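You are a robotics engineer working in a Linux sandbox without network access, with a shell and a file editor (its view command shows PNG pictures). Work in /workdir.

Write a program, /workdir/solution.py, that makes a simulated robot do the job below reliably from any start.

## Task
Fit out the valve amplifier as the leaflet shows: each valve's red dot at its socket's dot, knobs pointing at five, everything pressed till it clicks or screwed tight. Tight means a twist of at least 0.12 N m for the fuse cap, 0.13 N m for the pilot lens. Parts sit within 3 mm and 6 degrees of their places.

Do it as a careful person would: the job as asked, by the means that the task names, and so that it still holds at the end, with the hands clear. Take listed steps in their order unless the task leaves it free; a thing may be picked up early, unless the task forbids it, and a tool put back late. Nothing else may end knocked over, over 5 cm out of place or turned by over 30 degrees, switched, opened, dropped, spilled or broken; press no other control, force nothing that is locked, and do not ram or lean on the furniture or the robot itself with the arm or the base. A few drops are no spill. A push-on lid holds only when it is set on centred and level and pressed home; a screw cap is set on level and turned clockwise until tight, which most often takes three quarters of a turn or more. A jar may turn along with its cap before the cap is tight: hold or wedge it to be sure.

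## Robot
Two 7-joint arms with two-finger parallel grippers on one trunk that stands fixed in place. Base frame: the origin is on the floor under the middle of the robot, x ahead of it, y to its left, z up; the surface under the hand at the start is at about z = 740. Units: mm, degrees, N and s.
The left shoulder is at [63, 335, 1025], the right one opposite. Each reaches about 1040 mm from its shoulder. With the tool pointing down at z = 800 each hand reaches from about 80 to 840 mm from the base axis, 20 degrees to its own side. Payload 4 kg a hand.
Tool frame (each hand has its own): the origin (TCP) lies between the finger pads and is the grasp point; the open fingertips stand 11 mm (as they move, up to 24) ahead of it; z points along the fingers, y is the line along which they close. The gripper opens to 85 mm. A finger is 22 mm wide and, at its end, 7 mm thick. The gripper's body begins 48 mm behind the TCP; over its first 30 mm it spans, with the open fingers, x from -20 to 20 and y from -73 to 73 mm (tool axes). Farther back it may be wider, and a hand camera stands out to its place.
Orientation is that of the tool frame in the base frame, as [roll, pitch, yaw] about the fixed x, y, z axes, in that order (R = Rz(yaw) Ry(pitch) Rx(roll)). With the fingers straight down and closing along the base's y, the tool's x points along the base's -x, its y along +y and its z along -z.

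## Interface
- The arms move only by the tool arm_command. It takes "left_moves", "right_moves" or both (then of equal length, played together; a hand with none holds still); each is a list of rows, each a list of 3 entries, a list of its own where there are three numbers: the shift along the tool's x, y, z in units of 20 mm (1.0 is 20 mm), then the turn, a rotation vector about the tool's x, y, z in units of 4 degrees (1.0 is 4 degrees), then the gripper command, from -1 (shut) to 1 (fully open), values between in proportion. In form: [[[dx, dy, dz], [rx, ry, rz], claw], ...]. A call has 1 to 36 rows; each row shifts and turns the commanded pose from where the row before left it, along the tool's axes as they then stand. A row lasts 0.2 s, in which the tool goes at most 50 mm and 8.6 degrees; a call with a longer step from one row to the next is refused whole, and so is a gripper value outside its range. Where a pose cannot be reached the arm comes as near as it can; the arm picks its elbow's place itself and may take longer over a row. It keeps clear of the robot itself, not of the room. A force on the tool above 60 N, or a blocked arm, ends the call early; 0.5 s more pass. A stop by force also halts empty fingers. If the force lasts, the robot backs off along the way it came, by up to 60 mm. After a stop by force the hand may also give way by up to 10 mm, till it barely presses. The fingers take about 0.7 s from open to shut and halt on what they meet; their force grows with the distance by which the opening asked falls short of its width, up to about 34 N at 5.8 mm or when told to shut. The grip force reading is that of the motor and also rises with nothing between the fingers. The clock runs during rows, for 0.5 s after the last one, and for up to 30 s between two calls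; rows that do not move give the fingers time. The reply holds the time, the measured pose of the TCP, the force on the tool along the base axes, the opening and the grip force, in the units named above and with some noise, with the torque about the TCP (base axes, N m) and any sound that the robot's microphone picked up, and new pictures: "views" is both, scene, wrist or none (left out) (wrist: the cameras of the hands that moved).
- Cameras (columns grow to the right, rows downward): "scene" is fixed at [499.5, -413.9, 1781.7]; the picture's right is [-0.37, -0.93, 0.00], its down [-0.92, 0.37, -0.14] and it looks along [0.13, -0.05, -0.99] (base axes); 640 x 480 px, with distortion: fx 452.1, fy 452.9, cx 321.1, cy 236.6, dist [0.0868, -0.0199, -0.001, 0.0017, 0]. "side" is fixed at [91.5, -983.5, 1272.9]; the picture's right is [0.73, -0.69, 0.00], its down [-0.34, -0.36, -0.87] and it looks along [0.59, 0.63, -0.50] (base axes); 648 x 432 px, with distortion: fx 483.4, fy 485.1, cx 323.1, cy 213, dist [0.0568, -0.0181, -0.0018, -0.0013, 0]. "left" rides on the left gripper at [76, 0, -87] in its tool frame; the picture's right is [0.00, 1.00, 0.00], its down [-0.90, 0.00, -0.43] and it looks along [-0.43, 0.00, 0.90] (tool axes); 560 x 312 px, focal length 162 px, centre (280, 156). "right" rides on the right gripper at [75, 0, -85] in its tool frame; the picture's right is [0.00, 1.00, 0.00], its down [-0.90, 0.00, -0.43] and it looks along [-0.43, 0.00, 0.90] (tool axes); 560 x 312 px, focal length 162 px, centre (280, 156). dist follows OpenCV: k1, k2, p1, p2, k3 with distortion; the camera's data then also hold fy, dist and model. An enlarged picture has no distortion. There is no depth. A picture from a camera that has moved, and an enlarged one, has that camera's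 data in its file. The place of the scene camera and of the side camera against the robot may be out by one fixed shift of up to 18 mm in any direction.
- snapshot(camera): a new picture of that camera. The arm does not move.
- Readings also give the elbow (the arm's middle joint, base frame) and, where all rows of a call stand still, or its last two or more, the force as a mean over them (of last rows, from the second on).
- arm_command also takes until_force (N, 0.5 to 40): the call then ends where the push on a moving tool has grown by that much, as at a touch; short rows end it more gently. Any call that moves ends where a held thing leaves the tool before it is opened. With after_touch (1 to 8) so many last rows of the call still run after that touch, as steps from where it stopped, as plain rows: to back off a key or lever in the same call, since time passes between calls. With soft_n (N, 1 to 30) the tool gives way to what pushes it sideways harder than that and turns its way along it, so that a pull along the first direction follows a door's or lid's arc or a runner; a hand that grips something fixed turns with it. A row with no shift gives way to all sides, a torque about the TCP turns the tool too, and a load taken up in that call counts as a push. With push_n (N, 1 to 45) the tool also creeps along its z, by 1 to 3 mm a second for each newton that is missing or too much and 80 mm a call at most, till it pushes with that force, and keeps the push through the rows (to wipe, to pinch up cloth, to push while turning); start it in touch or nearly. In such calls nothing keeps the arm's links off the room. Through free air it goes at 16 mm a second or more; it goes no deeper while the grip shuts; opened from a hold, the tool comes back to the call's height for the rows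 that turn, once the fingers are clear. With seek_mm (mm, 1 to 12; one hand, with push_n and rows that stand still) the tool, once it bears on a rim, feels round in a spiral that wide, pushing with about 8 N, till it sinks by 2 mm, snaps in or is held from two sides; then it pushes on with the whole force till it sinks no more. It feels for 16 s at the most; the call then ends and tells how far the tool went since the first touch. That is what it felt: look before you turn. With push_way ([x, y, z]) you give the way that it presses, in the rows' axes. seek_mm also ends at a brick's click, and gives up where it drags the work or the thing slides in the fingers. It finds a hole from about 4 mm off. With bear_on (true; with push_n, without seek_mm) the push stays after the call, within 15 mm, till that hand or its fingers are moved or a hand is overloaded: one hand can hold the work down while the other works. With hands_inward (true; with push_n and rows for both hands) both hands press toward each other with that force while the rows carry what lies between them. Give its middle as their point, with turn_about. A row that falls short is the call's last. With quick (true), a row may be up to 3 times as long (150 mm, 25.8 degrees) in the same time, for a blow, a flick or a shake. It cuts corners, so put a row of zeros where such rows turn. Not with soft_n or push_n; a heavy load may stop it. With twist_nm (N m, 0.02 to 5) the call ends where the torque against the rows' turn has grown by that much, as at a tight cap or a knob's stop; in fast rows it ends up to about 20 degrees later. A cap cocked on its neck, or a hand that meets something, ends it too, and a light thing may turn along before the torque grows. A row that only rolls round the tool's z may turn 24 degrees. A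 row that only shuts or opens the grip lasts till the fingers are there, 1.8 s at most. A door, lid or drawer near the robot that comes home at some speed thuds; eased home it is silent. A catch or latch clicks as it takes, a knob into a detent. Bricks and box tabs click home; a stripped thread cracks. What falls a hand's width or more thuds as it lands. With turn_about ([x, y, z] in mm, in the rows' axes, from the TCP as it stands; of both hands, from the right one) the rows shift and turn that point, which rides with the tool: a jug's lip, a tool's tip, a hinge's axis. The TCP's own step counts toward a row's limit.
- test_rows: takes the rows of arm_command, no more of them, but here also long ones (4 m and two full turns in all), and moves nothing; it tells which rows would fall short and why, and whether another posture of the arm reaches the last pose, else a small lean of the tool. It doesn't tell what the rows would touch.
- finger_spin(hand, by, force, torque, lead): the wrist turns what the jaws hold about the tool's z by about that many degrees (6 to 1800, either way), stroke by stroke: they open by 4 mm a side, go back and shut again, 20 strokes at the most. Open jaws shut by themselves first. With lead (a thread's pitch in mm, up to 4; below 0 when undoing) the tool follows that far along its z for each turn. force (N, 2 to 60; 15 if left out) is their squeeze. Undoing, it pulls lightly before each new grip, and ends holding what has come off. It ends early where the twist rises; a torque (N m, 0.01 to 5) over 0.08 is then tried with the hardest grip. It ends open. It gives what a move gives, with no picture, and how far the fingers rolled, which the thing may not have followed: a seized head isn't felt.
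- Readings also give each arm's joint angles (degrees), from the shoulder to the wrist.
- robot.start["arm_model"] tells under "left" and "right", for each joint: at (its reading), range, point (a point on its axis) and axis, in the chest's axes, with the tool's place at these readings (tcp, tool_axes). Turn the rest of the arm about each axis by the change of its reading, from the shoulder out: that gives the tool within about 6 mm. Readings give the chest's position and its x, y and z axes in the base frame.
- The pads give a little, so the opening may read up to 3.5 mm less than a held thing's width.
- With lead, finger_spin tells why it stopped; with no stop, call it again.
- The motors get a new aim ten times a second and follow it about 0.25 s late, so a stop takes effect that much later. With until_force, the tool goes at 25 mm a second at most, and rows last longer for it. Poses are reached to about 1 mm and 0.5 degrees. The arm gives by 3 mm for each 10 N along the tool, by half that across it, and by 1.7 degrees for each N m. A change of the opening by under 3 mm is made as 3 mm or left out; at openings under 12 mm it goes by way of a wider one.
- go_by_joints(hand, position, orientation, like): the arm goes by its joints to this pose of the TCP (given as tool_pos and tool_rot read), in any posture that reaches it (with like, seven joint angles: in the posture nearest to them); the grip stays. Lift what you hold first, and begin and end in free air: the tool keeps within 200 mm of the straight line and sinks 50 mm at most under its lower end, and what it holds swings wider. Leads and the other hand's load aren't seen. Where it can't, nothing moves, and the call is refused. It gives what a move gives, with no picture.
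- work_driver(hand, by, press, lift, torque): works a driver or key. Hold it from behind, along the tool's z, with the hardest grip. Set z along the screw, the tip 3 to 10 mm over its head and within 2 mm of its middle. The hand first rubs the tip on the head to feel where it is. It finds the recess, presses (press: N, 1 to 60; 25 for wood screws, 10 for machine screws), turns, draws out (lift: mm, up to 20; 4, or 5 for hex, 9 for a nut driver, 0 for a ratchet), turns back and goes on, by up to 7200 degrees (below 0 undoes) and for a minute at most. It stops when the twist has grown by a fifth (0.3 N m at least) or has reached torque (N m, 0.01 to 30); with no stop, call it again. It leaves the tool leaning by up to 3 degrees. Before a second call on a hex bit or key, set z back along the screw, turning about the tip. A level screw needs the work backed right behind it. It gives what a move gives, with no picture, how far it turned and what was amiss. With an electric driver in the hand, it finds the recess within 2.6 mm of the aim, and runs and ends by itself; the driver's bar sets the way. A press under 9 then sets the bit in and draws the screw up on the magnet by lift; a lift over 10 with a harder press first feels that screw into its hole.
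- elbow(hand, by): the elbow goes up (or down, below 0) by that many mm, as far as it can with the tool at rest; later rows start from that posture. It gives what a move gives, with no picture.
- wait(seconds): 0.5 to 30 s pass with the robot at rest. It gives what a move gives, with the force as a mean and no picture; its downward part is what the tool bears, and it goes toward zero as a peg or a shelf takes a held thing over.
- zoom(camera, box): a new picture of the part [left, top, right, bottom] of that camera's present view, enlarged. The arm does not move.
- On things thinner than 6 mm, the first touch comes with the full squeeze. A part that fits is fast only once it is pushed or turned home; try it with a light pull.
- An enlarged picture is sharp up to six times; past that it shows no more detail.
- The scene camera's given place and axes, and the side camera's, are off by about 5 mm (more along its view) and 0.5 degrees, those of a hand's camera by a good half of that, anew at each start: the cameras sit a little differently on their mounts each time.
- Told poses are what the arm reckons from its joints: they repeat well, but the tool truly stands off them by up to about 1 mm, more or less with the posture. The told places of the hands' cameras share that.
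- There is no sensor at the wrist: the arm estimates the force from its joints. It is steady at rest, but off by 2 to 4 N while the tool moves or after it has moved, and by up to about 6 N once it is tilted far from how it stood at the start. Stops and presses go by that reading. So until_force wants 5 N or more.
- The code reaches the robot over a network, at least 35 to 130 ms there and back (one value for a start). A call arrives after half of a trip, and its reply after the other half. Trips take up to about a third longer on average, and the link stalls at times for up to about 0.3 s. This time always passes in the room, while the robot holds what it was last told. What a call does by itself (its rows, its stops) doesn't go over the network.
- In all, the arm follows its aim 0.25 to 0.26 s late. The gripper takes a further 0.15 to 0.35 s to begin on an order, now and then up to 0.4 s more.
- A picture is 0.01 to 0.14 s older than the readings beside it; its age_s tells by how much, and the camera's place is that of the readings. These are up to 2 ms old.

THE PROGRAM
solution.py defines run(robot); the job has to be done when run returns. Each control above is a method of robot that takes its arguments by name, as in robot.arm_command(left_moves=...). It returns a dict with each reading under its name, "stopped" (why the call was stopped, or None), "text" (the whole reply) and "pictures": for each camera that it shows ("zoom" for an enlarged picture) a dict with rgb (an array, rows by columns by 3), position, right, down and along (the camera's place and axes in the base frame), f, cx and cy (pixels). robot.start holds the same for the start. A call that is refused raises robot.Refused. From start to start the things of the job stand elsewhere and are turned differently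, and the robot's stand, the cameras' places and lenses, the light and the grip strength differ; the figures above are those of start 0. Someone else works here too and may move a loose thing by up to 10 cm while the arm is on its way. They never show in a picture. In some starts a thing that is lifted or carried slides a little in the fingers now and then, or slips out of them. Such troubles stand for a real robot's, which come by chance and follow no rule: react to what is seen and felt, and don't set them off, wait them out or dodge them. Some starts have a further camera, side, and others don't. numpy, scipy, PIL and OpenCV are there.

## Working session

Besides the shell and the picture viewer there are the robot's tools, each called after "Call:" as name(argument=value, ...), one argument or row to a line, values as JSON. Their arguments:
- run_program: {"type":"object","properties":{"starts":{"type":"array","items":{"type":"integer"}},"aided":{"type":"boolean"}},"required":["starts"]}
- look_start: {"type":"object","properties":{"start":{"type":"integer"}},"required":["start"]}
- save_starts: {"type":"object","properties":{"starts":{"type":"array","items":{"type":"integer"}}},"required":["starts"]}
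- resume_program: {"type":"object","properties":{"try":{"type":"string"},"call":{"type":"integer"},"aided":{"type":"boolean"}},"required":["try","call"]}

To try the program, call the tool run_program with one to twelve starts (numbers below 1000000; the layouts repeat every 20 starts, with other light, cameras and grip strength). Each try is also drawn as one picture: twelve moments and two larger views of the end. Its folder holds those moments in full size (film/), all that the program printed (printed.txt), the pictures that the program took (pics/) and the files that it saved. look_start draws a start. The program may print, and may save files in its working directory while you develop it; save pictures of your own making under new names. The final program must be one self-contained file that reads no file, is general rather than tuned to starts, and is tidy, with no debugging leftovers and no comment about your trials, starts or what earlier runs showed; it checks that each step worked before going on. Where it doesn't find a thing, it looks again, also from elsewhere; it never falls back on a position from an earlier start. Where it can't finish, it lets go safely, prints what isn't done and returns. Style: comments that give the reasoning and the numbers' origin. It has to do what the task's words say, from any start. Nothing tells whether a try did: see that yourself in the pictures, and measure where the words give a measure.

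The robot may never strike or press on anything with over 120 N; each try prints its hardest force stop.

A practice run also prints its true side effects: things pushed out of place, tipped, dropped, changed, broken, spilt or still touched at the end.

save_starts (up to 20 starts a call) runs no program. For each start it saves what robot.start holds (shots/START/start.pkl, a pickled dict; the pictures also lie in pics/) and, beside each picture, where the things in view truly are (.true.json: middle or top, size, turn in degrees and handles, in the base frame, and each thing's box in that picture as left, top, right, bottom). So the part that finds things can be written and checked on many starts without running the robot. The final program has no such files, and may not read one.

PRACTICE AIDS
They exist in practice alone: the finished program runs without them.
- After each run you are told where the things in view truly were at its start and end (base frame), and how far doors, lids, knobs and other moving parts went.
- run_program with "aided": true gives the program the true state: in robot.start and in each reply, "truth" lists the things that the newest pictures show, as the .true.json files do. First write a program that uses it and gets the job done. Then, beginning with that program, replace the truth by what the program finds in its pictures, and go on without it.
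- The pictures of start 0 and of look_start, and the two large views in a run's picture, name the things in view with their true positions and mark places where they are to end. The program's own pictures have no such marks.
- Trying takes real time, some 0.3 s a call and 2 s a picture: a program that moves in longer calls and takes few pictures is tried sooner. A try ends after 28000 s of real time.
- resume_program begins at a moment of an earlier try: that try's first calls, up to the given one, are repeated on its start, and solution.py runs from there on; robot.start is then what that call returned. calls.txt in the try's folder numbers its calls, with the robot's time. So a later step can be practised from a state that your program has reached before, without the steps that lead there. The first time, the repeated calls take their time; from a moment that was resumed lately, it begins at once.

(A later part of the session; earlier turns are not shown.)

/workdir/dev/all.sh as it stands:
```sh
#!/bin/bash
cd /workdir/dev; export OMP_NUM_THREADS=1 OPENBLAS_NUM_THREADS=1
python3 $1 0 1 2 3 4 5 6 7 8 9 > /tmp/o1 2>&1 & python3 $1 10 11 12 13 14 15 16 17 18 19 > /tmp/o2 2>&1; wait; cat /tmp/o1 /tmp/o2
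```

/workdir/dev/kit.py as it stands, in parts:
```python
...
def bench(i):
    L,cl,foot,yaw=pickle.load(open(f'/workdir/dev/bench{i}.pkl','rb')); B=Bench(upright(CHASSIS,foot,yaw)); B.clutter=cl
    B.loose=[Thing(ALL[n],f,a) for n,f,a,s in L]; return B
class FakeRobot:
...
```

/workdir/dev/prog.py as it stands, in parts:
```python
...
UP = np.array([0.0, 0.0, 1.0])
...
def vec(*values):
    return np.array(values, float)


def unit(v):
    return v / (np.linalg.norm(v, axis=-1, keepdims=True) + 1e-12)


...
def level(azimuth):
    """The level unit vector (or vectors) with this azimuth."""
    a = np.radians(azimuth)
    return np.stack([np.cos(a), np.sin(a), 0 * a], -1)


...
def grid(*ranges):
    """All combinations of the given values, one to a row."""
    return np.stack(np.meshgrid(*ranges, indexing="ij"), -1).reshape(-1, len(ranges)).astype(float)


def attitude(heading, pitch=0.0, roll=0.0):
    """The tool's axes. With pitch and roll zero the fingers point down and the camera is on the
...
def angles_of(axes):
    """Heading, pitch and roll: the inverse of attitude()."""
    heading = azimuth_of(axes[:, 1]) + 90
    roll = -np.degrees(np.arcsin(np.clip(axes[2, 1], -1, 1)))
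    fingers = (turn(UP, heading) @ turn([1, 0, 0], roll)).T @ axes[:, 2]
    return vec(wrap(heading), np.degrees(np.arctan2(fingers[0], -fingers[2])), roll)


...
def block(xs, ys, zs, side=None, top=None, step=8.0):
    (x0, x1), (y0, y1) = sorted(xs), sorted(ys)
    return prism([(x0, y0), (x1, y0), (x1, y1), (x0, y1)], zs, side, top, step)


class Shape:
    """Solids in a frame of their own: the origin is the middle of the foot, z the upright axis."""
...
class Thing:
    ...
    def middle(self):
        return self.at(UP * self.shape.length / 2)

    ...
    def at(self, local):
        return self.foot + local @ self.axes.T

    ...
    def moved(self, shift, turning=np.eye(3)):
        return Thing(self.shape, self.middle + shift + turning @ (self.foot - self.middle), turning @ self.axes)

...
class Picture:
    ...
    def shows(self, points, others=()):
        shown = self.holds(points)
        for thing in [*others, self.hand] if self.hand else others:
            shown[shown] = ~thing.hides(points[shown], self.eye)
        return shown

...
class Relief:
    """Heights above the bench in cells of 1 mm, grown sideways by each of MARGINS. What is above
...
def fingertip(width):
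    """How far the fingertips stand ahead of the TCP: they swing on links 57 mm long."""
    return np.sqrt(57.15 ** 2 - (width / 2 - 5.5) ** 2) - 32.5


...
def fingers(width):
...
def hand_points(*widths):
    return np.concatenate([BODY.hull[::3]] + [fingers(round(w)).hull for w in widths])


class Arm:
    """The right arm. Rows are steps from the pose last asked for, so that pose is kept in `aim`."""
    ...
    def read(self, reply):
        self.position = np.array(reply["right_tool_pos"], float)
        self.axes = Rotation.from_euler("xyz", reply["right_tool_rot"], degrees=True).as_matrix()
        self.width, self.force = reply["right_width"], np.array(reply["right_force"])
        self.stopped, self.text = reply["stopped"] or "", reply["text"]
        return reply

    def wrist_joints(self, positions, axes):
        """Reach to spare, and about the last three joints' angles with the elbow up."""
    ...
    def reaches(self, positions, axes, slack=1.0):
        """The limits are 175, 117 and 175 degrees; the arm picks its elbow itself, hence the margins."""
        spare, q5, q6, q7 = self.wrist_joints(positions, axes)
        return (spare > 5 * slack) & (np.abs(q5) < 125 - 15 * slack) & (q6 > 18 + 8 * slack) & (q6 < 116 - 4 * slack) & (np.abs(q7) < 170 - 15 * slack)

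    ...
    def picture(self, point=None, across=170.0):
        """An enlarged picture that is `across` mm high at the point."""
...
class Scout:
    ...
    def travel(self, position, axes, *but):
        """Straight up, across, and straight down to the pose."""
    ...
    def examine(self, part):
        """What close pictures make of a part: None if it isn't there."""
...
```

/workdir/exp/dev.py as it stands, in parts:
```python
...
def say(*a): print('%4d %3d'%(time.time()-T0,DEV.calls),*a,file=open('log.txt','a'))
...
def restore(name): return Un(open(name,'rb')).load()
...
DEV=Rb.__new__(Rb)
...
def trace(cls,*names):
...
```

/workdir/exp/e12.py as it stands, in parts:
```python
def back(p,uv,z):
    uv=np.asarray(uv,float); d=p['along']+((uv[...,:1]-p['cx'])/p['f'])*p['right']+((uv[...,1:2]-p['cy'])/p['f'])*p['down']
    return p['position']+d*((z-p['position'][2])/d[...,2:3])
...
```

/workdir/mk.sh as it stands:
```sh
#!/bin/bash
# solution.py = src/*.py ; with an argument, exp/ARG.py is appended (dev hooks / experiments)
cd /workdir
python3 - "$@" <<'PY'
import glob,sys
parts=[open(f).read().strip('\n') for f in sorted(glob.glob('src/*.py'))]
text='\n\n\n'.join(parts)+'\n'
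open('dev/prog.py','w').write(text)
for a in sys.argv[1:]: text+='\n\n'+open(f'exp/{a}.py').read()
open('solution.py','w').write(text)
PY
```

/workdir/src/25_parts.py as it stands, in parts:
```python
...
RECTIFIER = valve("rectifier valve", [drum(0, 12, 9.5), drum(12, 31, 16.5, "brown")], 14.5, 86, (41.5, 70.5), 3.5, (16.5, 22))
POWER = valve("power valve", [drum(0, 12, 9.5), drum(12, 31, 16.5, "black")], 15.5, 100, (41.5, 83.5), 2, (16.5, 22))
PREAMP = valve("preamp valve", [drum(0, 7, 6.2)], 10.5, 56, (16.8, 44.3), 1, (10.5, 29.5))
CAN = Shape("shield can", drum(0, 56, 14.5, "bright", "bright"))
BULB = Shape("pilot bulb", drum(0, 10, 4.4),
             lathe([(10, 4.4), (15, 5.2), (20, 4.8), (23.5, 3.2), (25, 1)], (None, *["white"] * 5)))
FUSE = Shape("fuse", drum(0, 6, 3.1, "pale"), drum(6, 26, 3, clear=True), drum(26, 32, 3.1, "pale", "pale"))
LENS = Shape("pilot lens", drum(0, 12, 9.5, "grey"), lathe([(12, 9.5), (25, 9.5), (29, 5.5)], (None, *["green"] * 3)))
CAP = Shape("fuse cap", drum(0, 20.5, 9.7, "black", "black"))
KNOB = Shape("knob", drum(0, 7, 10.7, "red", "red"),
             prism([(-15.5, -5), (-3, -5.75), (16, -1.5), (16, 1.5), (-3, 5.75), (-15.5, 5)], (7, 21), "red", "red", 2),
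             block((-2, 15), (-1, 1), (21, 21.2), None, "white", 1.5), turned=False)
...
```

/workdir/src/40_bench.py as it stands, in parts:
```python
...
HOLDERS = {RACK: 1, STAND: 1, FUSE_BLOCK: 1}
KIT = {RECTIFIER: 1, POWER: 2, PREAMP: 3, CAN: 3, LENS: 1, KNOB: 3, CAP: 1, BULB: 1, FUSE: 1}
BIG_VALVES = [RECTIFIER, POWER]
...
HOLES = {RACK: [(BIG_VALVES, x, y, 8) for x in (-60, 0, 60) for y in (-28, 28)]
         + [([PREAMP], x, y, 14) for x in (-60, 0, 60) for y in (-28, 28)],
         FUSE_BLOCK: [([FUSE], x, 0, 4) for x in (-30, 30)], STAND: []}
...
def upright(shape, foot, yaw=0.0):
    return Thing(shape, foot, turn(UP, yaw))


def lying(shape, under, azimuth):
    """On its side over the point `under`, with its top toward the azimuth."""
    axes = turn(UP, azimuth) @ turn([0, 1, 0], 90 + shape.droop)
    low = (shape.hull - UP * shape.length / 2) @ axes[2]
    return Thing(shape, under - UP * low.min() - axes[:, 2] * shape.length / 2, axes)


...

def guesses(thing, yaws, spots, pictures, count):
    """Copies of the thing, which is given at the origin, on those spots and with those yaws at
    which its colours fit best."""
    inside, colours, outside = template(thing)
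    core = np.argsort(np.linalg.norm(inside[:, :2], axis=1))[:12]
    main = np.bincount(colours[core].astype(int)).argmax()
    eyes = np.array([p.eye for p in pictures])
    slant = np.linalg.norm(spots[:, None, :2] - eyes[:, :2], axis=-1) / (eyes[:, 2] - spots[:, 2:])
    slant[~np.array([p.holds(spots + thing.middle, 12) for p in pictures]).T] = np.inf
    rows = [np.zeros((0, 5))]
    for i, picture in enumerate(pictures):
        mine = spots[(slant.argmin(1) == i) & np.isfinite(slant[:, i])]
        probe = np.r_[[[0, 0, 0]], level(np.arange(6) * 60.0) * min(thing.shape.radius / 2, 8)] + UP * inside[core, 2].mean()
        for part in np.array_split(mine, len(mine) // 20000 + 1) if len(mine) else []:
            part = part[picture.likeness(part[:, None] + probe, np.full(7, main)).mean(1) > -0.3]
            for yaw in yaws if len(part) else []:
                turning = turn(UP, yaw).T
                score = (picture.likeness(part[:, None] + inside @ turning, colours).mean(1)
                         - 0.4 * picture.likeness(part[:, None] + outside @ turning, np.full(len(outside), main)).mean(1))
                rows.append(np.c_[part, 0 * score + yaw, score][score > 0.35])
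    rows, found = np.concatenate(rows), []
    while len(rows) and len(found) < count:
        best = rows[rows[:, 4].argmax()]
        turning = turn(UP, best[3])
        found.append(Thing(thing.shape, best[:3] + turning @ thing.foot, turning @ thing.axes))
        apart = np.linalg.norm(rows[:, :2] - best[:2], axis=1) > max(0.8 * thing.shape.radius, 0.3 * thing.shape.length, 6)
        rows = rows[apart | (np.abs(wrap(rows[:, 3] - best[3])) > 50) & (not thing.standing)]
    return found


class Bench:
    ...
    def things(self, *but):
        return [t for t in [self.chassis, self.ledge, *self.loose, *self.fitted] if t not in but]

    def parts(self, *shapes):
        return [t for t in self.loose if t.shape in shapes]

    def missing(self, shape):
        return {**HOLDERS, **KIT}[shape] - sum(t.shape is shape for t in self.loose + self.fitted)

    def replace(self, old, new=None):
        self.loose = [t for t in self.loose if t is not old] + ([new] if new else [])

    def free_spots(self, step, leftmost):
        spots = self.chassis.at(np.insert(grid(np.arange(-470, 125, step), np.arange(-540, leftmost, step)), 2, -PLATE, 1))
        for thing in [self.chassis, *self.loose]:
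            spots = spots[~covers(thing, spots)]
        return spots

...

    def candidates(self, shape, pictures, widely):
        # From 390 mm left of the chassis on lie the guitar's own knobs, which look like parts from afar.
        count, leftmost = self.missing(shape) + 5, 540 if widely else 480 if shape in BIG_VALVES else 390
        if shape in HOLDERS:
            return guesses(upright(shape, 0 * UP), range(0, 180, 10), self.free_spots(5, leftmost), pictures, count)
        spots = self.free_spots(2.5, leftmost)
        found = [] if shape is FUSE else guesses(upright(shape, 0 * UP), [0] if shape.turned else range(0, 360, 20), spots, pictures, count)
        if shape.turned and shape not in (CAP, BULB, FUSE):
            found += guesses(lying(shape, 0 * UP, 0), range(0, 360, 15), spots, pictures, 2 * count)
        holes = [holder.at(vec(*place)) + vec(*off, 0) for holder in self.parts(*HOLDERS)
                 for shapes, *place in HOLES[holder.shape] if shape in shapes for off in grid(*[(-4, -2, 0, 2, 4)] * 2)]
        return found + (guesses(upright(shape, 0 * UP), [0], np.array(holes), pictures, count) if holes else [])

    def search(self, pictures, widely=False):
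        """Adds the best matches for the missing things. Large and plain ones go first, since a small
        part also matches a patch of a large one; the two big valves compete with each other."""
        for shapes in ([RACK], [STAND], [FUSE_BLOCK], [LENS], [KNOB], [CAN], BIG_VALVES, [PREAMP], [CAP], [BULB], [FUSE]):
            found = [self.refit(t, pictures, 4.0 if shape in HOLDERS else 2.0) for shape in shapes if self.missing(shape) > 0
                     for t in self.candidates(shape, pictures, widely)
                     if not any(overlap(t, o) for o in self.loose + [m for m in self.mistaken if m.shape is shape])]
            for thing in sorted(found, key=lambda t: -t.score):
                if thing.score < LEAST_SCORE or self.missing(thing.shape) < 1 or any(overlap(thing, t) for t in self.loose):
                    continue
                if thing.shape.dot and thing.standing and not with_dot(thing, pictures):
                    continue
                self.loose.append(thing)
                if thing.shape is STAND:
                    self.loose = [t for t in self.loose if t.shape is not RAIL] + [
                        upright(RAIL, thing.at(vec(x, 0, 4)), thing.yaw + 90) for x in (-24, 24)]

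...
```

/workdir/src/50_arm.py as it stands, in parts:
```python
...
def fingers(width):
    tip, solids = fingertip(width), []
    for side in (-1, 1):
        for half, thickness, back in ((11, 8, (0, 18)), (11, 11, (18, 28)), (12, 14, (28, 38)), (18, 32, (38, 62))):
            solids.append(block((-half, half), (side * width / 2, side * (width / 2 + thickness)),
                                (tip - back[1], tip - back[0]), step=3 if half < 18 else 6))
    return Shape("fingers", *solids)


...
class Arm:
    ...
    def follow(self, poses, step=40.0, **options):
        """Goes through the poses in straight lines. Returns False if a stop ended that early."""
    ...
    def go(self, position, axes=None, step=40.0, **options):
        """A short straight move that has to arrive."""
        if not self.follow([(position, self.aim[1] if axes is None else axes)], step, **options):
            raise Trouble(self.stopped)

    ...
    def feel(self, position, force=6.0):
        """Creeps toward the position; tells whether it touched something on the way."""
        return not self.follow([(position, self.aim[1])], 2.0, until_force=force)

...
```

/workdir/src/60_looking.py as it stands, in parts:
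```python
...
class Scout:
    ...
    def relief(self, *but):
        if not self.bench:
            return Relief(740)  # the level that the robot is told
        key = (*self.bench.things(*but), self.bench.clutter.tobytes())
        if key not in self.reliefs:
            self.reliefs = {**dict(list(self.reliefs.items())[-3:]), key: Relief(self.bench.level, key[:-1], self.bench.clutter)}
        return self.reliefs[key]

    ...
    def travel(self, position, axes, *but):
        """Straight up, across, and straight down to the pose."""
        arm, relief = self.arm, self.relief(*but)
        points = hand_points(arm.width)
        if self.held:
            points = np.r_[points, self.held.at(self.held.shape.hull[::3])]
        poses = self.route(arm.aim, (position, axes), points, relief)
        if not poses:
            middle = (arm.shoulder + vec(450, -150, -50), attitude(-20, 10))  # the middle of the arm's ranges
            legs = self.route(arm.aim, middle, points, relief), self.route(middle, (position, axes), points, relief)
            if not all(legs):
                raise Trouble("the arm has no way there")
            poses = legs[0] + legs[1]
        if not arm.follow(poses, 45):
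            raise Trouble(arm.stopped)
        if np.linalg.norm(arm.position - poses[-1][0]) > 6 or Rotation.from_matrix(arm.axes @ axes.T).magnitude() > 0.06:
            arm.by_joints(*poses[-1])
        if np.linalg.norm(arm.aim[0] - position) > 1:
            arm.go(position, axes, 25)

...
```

View /workdir/v/a.png

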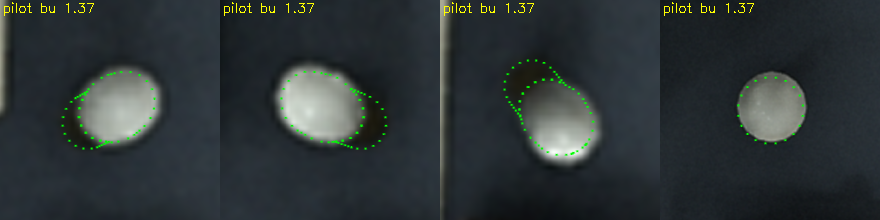

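```bash
cd /workdir && python3 - <<'E'
s=open('src/40_bench.py').read()
s=s.replace("def guesses(thing, yaws, spots, pictures, count):","def guesses(thing, yaws, spots, pictures, others, count):")
s=s.replace("""            for yaw in yaws if len(part) else []:""","""            part = part[picture.shows(part + probe[0], others)]
            for yaw in yaws if len(part) else []:""")
a=s.index('    def candidates'); b=s.index('    def search')
s=s[:a]+'''    def candidates(self, shape, pictures, widely):
        # From 390 mm left of the chassis on lie the guitar's own knobs, which look like parts from afar.
        spots = self.free_spots(5 if shape in HOLDERS else 2.5, 540 if widely else 480 if shape in BIG_VALVES else 390)
        holes = [holder.at(vec(*place)) + vec(*off, 0) for holder in self.parts(*HOLDERS)
                 for shapes, *place in HOLES[holder.shape] if shape in shapes for off in grid(*[(-4, -2, 0, 2, 4)] * 2)]
        trials = [(upright(shape, 0 * UP), [0], np.array(holes), 1)] if holes else []
        if shape in HOLDERS:
            trials.append((upright(shape, 0 * UP), range(0, 180, 10), spots, 1))
        elif shape is not FUSE:
            trials.append((upright(shape, 0 * UP), [0] if shape.turned else range(0, 360, 20), spots, 1))
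        if shape.turned and (widely or shape not in (CAP, BULB, FUSE)):
            trials.append((lying(shape, 0 * UP, 0), range(0, 360, 15), spots, 2))
        return [guess for thing, yaws, where, times in trials
                for guess in guesses(thing, yaws, where, pictures, self.things(self.ledge), times * (self.missing(shape) + 5))]

'''+s[b:]
open('src/40_bench.py','w').write(s)
s=open('src/25_parts.py').read()
s=s.replace("(15, 5.2), (20, 4.8), (23.5, 3.2), (25, 1)]","(15, 5.3), (20, 5.2), (23.5, 3.7), (25, 1.5)]")
open('src/25_parts.py','w').write(s)
s=open('src/60_looking.py').read()
s=s.replace("points = hand_points(arm.width)\n        if self.held","points = hand_points(arm.width, arm.width if self.held else arm.opening)\n        if self.held")
open('src/60_looking.py','w').write(s)
E
cat > src/55_holds.py <<'E'
# ---------------------------------------------------------------- ways to hold a part

# width: between the pads. depths: of the fingertips below the top, the best first. home: the
# foot's height over the plate when fitted. entry: how much higher it begins to go in. push: the
# force that takes it home. ending: how one knows that it is there.
Handling = collections.namedtuple("Handling", "width depths home entry push ending")
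HANDLING = {
    RECTIFIER: Handling(29, (34, 28, 22), 1.8, 12, 30, "click"),
    POWER: Handling(31, (34, 28, 22), 1.8, 12, 30, "click"),
    PREAMP: Handling(21, (28, 22, 17), 1.5, 14, 22, "click"),
    CAN: Handling(29, (26, 20), 4.5, 54, 22, "click"),
    KNOB: Handling(12, (9, 7), 4, 12, 18, "click"),
    BULB: Handling(10.5, (11, 9), 0, 10, 10, "depth"),
    FUSE: Handling(6.3, (8, 6), -11.5, 21, 8, "depth"),
    CAP: Handling(19.5, (11,), 3.2, 19, 6, "tight"),
    LENS: Handling(19, (18, 15), 3, 23, 6, "tight"),
}
GAPS = (3.5, 6, 10)  # between each open finger and the part

# The tool's pose in the part's frame, the width between the pads, and the opening on the way there.
Hold = collections.namedtuple("Hold", "position axes width opening")


def way_in(axes):
    """The steepest direction, upward, that leaves the part midway between the fingers."""
    return unit(UP - axes[..., 1] * axes[..., 2:, 1])


def rate_poses(positions, axes, width, arm, relief):
    """For each tool pose: what it costs to grip or let go there (infinite where the hand can't be),
    and the best opening."""
    costs, openings = np.full(positions.shape[:-1], np.inf), np.zeros(positions.shape[:-1])
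    trial = arm.reaches(positions, axes) & arm.reaches(positions + 60 * UP, axes, 0.5) & (axes[..., 2, 2] < 0)
    trial[trial] = relief.room(hand_points(width), positions[trial], axes[trial]) > 0
    for gap in GAPS:
        points, room = hand_points(width, width + 2 * gap), np.zeros(trial.shape)
        room[trial] = relief.room(points, positions[trial], axes[trial])
        tilted = (room > 0) & (np.abs(axes[..., 2, 1]) > 0.1)
        room[tilted] = np.minimum(room[tilted], relief.room(points, positions[tilted] + 25 * way_in(axes[tilted]), axes[tilted]))
        # Things are placed to about a millimetre, so the first few millimetres of room count most.
        cost = 10 / np.maximum(room, 1e-9) + 8 / gap
        better = (room > 0) & (cost < costs)
        costs[better], openings[better] = cost[better], width + 2 * gap
        trial &= room > 0
    return costs + np.abs(arm.wrist_joints(positions, axes)[3]) / 150, openings


class Holds:
    """A table of holds. The fingers' middle line runs through `points`, and the tips reach `past` them."""

    def __init__(self, width, axes, points, past, costs):
        self.width, self.axes, self.costs = width, axes, costs
        self.positions = points - axes[..., 2] * (fingertip(width) - past)[..., None]

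    def rate(self, part, arm, relief):
        return rate_poses(part.at(self.positions), part.axes @ self.axes, self.width, arm, relief)

    def best(self, costs, openings):
        """The least cost, with the holds' own added, and its hold."""
        costs = costs + self.costs
        i = np.unravel_index(costs.argmin(), costs.shape)
        return costs[i], Hold(self.positions[i], self.axes[i], self.width, openings[i])


@functools.lru_cache(None)
def top_holds(shape):
    """Holds of a standing part, a row for each heading. The closing line stays level, or the pads
    would tilt the part. A valve feels eight-sided, with a corner at its dot, and turns in the
    fingers unless it is held by two flats. A part that is screwed has to be on the tool's axis."""
    how = HANDLING[shape]
    headings = np.arange(22.5, 360, 45) if shape.dot else np.arange(0, 360, 15) if shape.turned else vec(0, 180)
    pitch, depth = grid((0, 8, -8, 12, -12, 16, -16, 20, -20, 26, -26, 34, -34, 44, -44), how.depths).T
    past = np.minimum(10, 0.4 * depth)
    return Holds(how.width, attitude(headings[:, None], pitch), np.outer(shape.length - depth + past, UP), past, np.abs(pitch) / 12 + (max(how.depths) - depth) / 10)


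def can_stand(hold):
    """Whether the hand, in this hold, stays above the bench when the part is stood up."""
    return hold.position[2] + (hand_points(hold.width, hold.width + 20) @ hold.axes[2]).min() > 3 and abs(hold.axes[2, 1]) < 0.1


@functools.lru_cache(None)
def side_holds(shape):
    """Holds across a lying part, whose x axis points down. Those that let it be stood up at once
    lean toward its top; with the others it has to be laid down again, which costs more."""
    width = HANDLING[shape].width
    roll, flip, pitch, share, past = grid((0, 15, -15, 30, -30), (0, 180), (45, 54, 62, 70, 80, 90, 105, 120),
                                          (0.3, 0.42, 0.55, 0.68, 0.8), (8, 5, 2.5, 0.5)).T
    axes = attitude(roll + flip, np.where(flip, -pitch, pitch))
    beyond = np.where(pitch < 90, 1 - share, -share) * shape.length * np.cos(np.radians(pitch)) + shape.radius + past - fingertip(width)
    fits = (beyond < 44) & (np.minimum(share, 1 - share) * shape.length > min(11, 0.4 * shape.length))  # clear of the palm, well on the pads
    costs = np.abs(pitch - 65) / 20 + 6 * np.abs(share - 0.55) + np.exp(1 - past / 2.5) + np.abs(roll) / 15
    holds = Holds(width, axes[fits], np.outer(share[fits] * shape.length, UP), past[fits], costs[fits])
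    holds.costs += [0 if can_stand(Hold(*pose, width, 0)) else 6 for pose in zip(holds.positions, holds.axes)]
    return holds


@functools.lru_cache(None)
def end_holds(shape):
    """Holds of a lying part by its two ends, for one that has no room beside it. The pads, 22 mm
    wide, may be off its middle."""
    flip, lean, off, past = grid((1, -1), (0, 10, -10, 20, -20, 32, -32, 45, -45), (0, 3, -3, 6, -6), (6, 3)).T
    closing = np.outer(flip, UP)
    axes = np.stack([np.cross(closing, level(lean)), closing, level(lean)], -1)
    points = level(lean + 90) * off[:, None] + UP * shape.length / 2
    return Holds(shape.length, axes, points, past, 7 + np.abs(lean) / 20 + np.abs(off) / 3 + 3 / past)


def holds_for(part):
    if part.standing:
        return [top_holds(part.shape)]
    return [side_holds(part.shape)] + [end_holds(part.shape)] * (part.shape.length < 65)
E
./mk.sh; cat > dev/t15.py <<'E'
from kit import *
for i in map(int,sys.argv[1:]):
    B=bench(i); arm=Arm(FakeRobot(i)); out=[]; t0=time.time()
    for p in B.parts(*KIT):
        R=Relief(B.level,B.things(p),B.clutter)
        c,h=min((H.best(*H.rate(p,arm,R)) for H in holds_for(p)),key=lambda x:x[0])
        if c>(6 if p.standing else 8): out.append('%s%s %s c%.1f %s w%.0f o%.0f %s'%(p.shape.name[:6],'S' if p.standing else 'L',p.middle[:2].round(),c,angles_of(p.axes@h.axes).round(),h.width,h.opening,can_stand(h)))
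    print(i,'%.1f'%(time.time()-t0),*out,sep='\n    ',flush=True)
E
dev/all.sh t15.py
```

```text
Traceback (most recent call last):
  File "/workdir/dev/t15.py", line 6, in <module>
    c,h=min((H.best(*H.rate(p,arm,R)) for H in holds_for(p)),key=lambda x:x[0])
                                               ~~~~~~~~~^^^
  File "/workdir/dev/prog.py", line 961, in holds_for
    return [side_holds(part.shape)] + [end_holds(part.shape)] * (part.shape.length < 65)
                                      ~~~~~~~~~~~~~~~~~~~~~~~~^~~~~~~~~~~~~~~~~~~~~~~~~~
TypeError: can't multiply sequence by non-int of type 'numpy.bool'
Traceback (most recent call last):
  File "/workdir/dev/t15.py", line 6, in <module>
    c,h=min((H.best(*H.rate(p,arm,R)) for H in holds_for(p)),key=lambda x:x[0])
                                               ~~~~~~~~~^^^
  File "/workdir/dev/prog.py", line 961, in holds_for
    return [side_holds(part.shape)] + [end_holds(part.shape)] * (part.shape.length < 65)
                                      ~~~~~~~~~~~~~~~~~~~~~~~~^~~~~~~~~~~~~~~~~~~~~~~~~~
TypeError: can't multiply sequence by non-int of type 'numpy.bool'
```

```bash
cd /workdir && python3 - <<'E'
s=open('src/55_holds.py').read()
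s=s.replace("return [side_holds(part.shape)] + [end_holds(part.shape)] * (part.shape.length < 65)","return [side_holds(part.shape)] + ([end_holds(part.shape)] if part.shape.length < 65 else [])")
open('src/55_holds.py','w').write(s)
E
./mk.sh; dev/all.sh t15.py
```

```text
0
    27.2
1
    20.7
    pilot L [ 796. -781.] c13.9 [-22.  30.  -0.] w19 o39 False
    knobS [ 600. -548.] c6.7 [-96.  -8.  -0.] w12 o19 True
    power L [ 551. -132.] c16.1 [  1.  -2. -30.] w31 o51 False
    preampL [ 709. -248.] cinf [-88. -46.  -0.] w21 o0 True
2
    21.8
    pilot L [ 692. -873.] c11.9 [-50.  20.  -0.] w29 o49 False
    rectifL [ 624. -153.] c12.1 [ -4.  -4. -30.] w29 o36 True
    preampL [ 593. -294.] cinf [176. -46.  -0.] w21 o0 True
3
    34.1
    knobS [ 608. -636.] cinf [-76.   0.  -0.] w12 o0 True
    rectifL [ 659. -128.] c12.0 [-39.  -3.  -0.] w29 o49 False
4
    32.5
    preampL [ 626. -296.] c18.6 [-11.  -1.  15.] w21 o28 False
    preampL [ 746. -219.] cinf [-90. -46.  -0.] w21 o0 True
5
    26.2
    preampL [ 426. -348.] c8.2 [152. -11.  15.] w21 o41 True
6
    29.0
7
    18.4
    preampL [ 719. -300.] cinf [ 39. -46.  -0.] w21 o0 True
8
    17.9
    pilot L [ 662. -709.] c11.4 [-67.  -0.   0.] w19 o39 False
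    rectifL [671. -73.] c8.7 [-180.  -13.   -0.] w29 o49 True
    preampL [ 644. -287.] cinf [167. -46.  -0.] w21 o0 True
    preampL [ 538. -209.] c10.4 [-0. -0. -1.] w56 o76 False
9
    19.6
    rectifL [ 688. -116.] c11.9 [150.  13.   0.] w29 o49 False
    preampL [ 718. -291.] cinf [-179.  -46.   -0.] w21 o0 True
    preampL [ 653. -292.] cinf [-20. -46.  -0.] w21 o0 True
10
    23.5
    pilot L [ 584. -606.] c10.4 [-36.   0.   0.] w29 o49 False
    preampL [ 472. -264.] c10.8 [-59.  -0.  -1.] w56 o76 False
11
    20.5
    pilot S [ 646. -870.] c7.3 [-60.  16.  -0.] w19 o39 True
    preampL [ 494. -159.] cinf [ 60. -46.  -0.] w21 o0 True
    preampL [ 709. -231.] c11.3 [162.  -0.   1.] w56 o76 False
12
    24.4
    pilot S [ 615. -871.] c7.9 [15. 20.  0.] w19 o39 True
    preampL [ 679. -249.] cinf [ 68. -46.  -0.] w21 o0 True
    preampL [ 459. -211.] c11.8 [-128.  -11.  -15.] w21 o28 True
13
    34.7
    pilot L [ 531. -500.] c10.6 [ 3. -0.  0.] w19 o39 False
    rectifL [ 687. -109.] cinf [ 88. -48.  -0.] w29 o0 True
    power L [657. -94.] cinf [ 84. -47.  -0.] w31 o0 True
    preampL [ 749. -242.] cinf [-100.  -46.   -0.] w21 o0 True
14
    31.1
    pilot L [ 666. -840.] c10.1 [-29.  28.   0.] w19 o39 False
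    knobS [ 601. -560.] c6.5 [115. -34.  -0.] w12 o24 True
    preampL [ 597. -290.] cinf [-12. -46.  -0.] w21 o0 True
15
    22.6
    preampL [ 629. -296.] c11.3 [ 99. -10.   1.] w56 o76 False
    preampL [ 531. -336.] c8.4 [-162.  -11.  -15.] w21 o41 True
16
    21.6
    pilot L [ 797. -722.] cinf [-24. -45.  -0.] w19 o0 False
    preampL [ 704. -284.] cinf [168. -46.  -0.] w21 o0 True
    preampL [ 541. -225.] c12.4 [-2. -0. -1.] w56 o76 False
17
    25.0
18
    20.0
    rectifL [ 729. -139.] c17.2 [-16.  11. -15.] w29 o49 False
19
    20.7
    pilot L [ 555. -763.] c10.0 [-28. -10.  -0.] w19 o39 False
    shieldL [ 430. -452.] c10.5 [-6. -0.  0.] w29 o49 False
```

```bash
cd /workdir && python3 - <<'E'
s=open('src/50_arm.py').read()
a=s.index("        for half, thickness, back in"); b=s.index('    return Shape("fingers"')
s=s[:a]+'''        for half, thickness, back in ((11, 8, (0, 18)), (11, 11, (18, 28)), (12, 14, (28, 38)), (19.5, 14, (38, 62)),
                                      (13.5, 23, (40, 45)), (13.5, 31, (45, 62))):
            solids.append(block((-half, half), (side * width / 2, side * (width / 2 + thickness)),
                                (tip - back[1], tip - back[0]), step=3 if half < 13 else 6))
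'''+s[b:]
open('src/50_arm.py','w').write(s)
E
cat > exp/e16.py <<'E'
trace(Scout,'examine')
def near(B,x,y): return min(B.parts(*KIT),key=lambda t:np.linalg.norm(t.middle[:2]-[x,y]))
def drag(J,part,shift,heading,force=5):
    arm=J.arm; axes=attitude(heading); r=HANDLING[part.shape].width/2
    top=part.middle+UP*r; pos=top-axes[:,2]*fingertip(0)
    arm.opening=0; J.travel(pos+UP*15,axes); arm.picture(top,80)
    say(arm.feel(pos-UP*5),arm.position-pos)
    arm.follow([(arm.position+shift,axes)],4,push_n=force); say(arm.position-pos,arm.force); arm.picture(top+shift,80)
    arm.go(arm.position+UP*30); arm.opening=85
    guess=part.moved(shift); J.bench.replace(part,guess); new=J.examine(guess); J.bench.replace(guess,new); say('moved',shift,new and new.middle-part.middle)
def run(robot):
    DEV.__init__(robot); J,P=restore('/workdir/runs/024_start162/ck_110.pkl'); B=J.bench
    p=near(B,593,-294); drag(J,p,p.axes[:,2]*[50,50,0],-3)
    p=near(B,562,-117); drag(J,p,vec(0,20,0),-89)
    p=near(B,624,-153); drag(J,p,p.axes[:,2]*[40,40,0],-6)
    p=near(B,484,-283); drag(J,p,level(-117)*20,-27)
    p=near(B,492,-588); drag(J,p,level(-117)*20,-27)
E
sed -i 's/r=HANDLING\[part.shape\].width\/2/r=part.shape.length\/2 if part.standing else HANDLING[part.shape].width\/2/' exp/e16.py
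./mk.sh dev e16
```

```text
(no output)
```

Call:
resume_program(
  try="024_start162",
  call=110,
  aided=true,
)

```text
start 162: the program ran to its end; ended at 351 s after 55 calls; force stops 0; side effects: none; picture: runs/025_start162/film.png
truly, at the start (base frame, mm): pilot bulb middle [474.0, -681.0, 752.0], turned -28.0 degrees; guard rail middle [713.0, -211.0, 814.0], turned 5.0 degrees; guard rail middle [761.0, -206.0, 814.0], turned 5.0 degrees; rectifier valve middle [624.0, -153.0, 756.0], turned -86.0 degrees; power valve middle [562.0, -117.0, 756.0], turned -85.0 degrees; power valve middle [451.0, -189.0, 756.0], turned 147.0 degrees; preamp valve middle [592.0, -294.0, 750.0], turned 89.0 degrees; shield can middle [587.0, -435.0, 754.0], turned 130.0 degrees; preamp valve middle [562.0, -247.0, 782.0], turned -58.0 degrees; shield can middle [443.0, -420.0, 754.0], turned -44.0 degrees; preamp valve middle [484.0, -283.0, 750.0], turned -116.0 degrees; shield can middle [592.0, -508.0, 754.0], turned -20.0 degrees; pointer knob middle [492.0, -587.0, 750.0], turned -13.0 degrees; pointer knob middle [572.0, -609.0, 750.0], turned 114.0 degrees; pointer knob middle [415.0, -580.0, 750.0], turned -160.0 degrees; fuse cap middle [535.0, -533.0, 750.0], turned 94.0 degrees
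truly, at the end (base frame, mm): glass fuse middle [576.0, -702.0, 760.0], turned -81.0 degrees; pilot bulb middle [474.0, -681.0, 752.0], turned -28.0 degrees; guard rail middle [743.0, -211.0, 814.0], turned -8.0 degrees; guard rail middle [791.0, -218.0, 814.0], turned -8.0 degrees; rectifier valve middle [643.0, -155.0, 756.0], turned -87.0 degrees; power valve middle [563.0, -107.0, 756.0], turned 89.0 degrees; power valve middle [451.0, -189.0, 756.0], turned 147.0 degrees; preamp valve middle [588.0, -295.0, 750.0], turned 89.0 degrees; shield can middle [587.0, -435.0, 754.0], turned 130.0 degrees; preamp valve middle [562.0, -247.0, 782.0], turned -58.0 degrees; shield can middle [443.0, -420.0, 754.0], turned -44.0 degrees; preamp valve middle [479.0, -292.0, 750.0], turned -117.0 degrees; shield can middle [592.0, -508.0, 754.0], turned -20.0 degrees; pointer knob middle [485.0, -604.0, 750.0], turned -13.0 degrees; pointer knob middle [572.0, -609.0, 750.0], turned 114.0 degrees; pointer knob middle [415.0, -580.0, 750.0], turned -160.0 degrees
```

```bash
cd /workdir && ls runs | tail -1; cat runs/025*/log.txt | cut -c1-250
```

```text
025_start162
  62   4       arm_co {'until_force': 6.0} [ 593.1 -295.5  784.3] F [-3.3  1.   1.6] w 0.0 ['stopped in row 12 (right hand): the force on the tool changed by as much as was asked; the commanded pose now ']
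  62   4 True [ 0.6  0.  -1.6]
  64   5       arm_co {'push_n': 5} [ 543.2 -293.   780.2] F [0.7 1.7 0.1] w 0.0 []
  64   5 [-49.3   2.5  -5.7] [0.7 1.7 0.1]
  65   7 > examine preamp valve [ 542.6 -293.3  751. ] L177 s0.00
  70  12 moved [-49.9   2.2  -0. ] None
  75  16       arm_co {'until_force': 6.0} [ 561.2 -117.6  795.5] F [-1.3 -0.6  1.2] w 0.0 ['stopped in row 12 (right hand): the force on the tool changed by as much as was asked; the commanded pose now ']
  75  16 True [-0.4  0.4 -1.4]
  76  17       arm_co {'push_n': 5} [561.8 -97.6 795.4] F [-3.2 -0.5  5.9] w 0.0 []
  76  17 [ 0.2 20.4 -1.5] [-3.2 -0.5  5.9]
  77  19 > examine power valve [561.6 -98.  757. ] L1 s0.00 [T power valve [563.0, -107.0, 756.0] y89.0 t90]
  82  23 < examine power valve [ 562.3 -107.4  757. ] L-0 s1.18 [T power valve [563.0, -107.0, 756.0] y89.0 t90]
  82  23 moved [ 0. 20.  0.] [ 0.8 10.7  0. ]
  86  27       arm_co {'until_force': 6.0} [ 624.  -153.6  794.4] F [-0.8  1.2  2.7] w 0.0 ['stopped in row 10 (right hand): the force on the tool changed by as much as was asked; the commanded pose now ']
  86  27 True [ 0.2  0.1 -1.1]
  88  28       arm_co {'push_n': 5} [ 664.2 -157.2  792.6] F [-4.5  1.1  3.9] w 0.0 []
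  88  28 [40.4 -3.5 -2.9] [-4.5  1.1  3.9]
  89  30 > examine rectifier valve [ 663.5 -157.7  756.7] L-6 s0.00
  93  34 < examine rectifier valve [ 642.8 -155.2  756.7] L-5 s1.32 [T rectifier valve [643.0, -155.0, 756.0] y-87.0 t94]
  93  34 moved [39.7 -4.  -0. ] [19.  -1.5  0. ]
  97  38       arm_co {'until_force': 6.0} [ 483.6 -283.5  784.5] F [-1.2  1.3  2.8] w 0.0 ['stopped in row 11 (right hand): the force on the tool changed by as much as was asked; the commanded pose now ']
  97  38 True [ 0.2  0.1 -1.4]
  98  39       arm_co {'push_n': 5} [ 474.3 -301.5  782.7] F [-0.1  1.5  4.8] w 0.0 []
  98  39 [ -9.1 -17.9  -3.2] [-0.1  1.5  4.8]
  99  41 > examine preamp valve [ 474.3 -301.5  751. ] L-27 s0.00 [T preamp valve [479.0, -292.0, 750.0] y-117.0 t90]
 103  46 < examine preamp valve [ 478.7 -293.   751. ] L-27 s1.02 [T preamp valve [479.0, -292.0, 750.0] y-117.0 t90]
 103  46 moved [ -9.1 -17.8  -0. ] [-4.7 -9.3  0. ]
 107  50       arm_co {'until_force': 6.0} [ 492.8 -588.   784.7] F [-1.4  1.1  1.7] w 0.0 ['stopped in row 11 (right hand): the force on the tool changed by as much as was asked; the commanded pose now ']
 107  50 True [ 0.4  0.1 -1.1]
 108  51       arm_co {'push_n': 5} [ 484.2 -606.4  784.9] F [-0.9  2.2  5.1] w 0.0 []
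 108  51 [ -8.2 -18.3  -0.9] [-0.9  2.2  5.1]
 109  53 > examine knob [ 483.3 -606.   750.8] yaw77.0 s0.00 [T pointer knob [485.0, -604.0, 750.0] y-13.0 t0]
 110  55 < examine knob [ 484.9 -605.   750.8] yaw76.3 s1.53 [T pointer knob [485.0, -604.0, 750.0] y-13.0 t0]
 110  55 moved [ -9.1 -17.8  -0. ] [ -7.5 -16.8   0. ]
```

```bash
cd /workdir
sed -i 's/if c>(6 if p.standing else 8)/if c>14/' dev/t15.py; dev/all.sh t15.py | grep -v '^    [0-9]' | tr '\n' ' ' | sed 's/ \([0-9]*\)     /\n\1 /g'
```

```text
0
1 preampL [ 709. -248.] cinf [-88. -46.  -0.] w21 o0 True
2 preampL [ 593. -294.] c23.2 [ 86. -10.  -1.] w56 o63 False 3
4 preampL [ 626. -296.] c18.6 [-11.  -1.  15.] w21 o28 False     preampL [ 746. -219.] cinf [-90. -46.  -0.] w21 o0 True 5 6
7 preampL [ 719. -300.] cinf [ 39. -46.  -0.] w21 o0 True
8 preampL [ 644. -287.] cinf [167. -46.  -0.] w21 o0 True
9 preampL [ 718. -291.] cinf [-179.  -46.   -0.] w21 o0 True     preampL [ 653. -292.] cinf [-20. -46.  -0.] w21 o0 True 10
11 preampL [ 494. -159.] cinf [ 60. -46.  -0.] w21 o0 True
12 preampL [ 679. -249.] cinf [ 68. -46.  -0.] w21 o0 True
13 rectifL [ 687. -109.] cinf [ 88. -48.  -0.] w29 o0 True     power L [657. -94.] cinf [ 84. -47.  -0.] w31 o0 True     preampL [ 749. -242.] cinf [-100.  -46.   -0.] w21 o0 True
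14 preampL [ 597. -290.] c23.6 [ 78. -20.   1.] w56 o63 False 15
16 pilot L [ 797. -722.] cinf [-24. -45.  -0.] w19 o0 False     preampL [ 704. -284.] cinf [168. -46.  -0.] w21 o0 True 17
18 rectifL [ 729. -139.] c17.2 [-16.  11. -15.] w29 o49 False 19 
```

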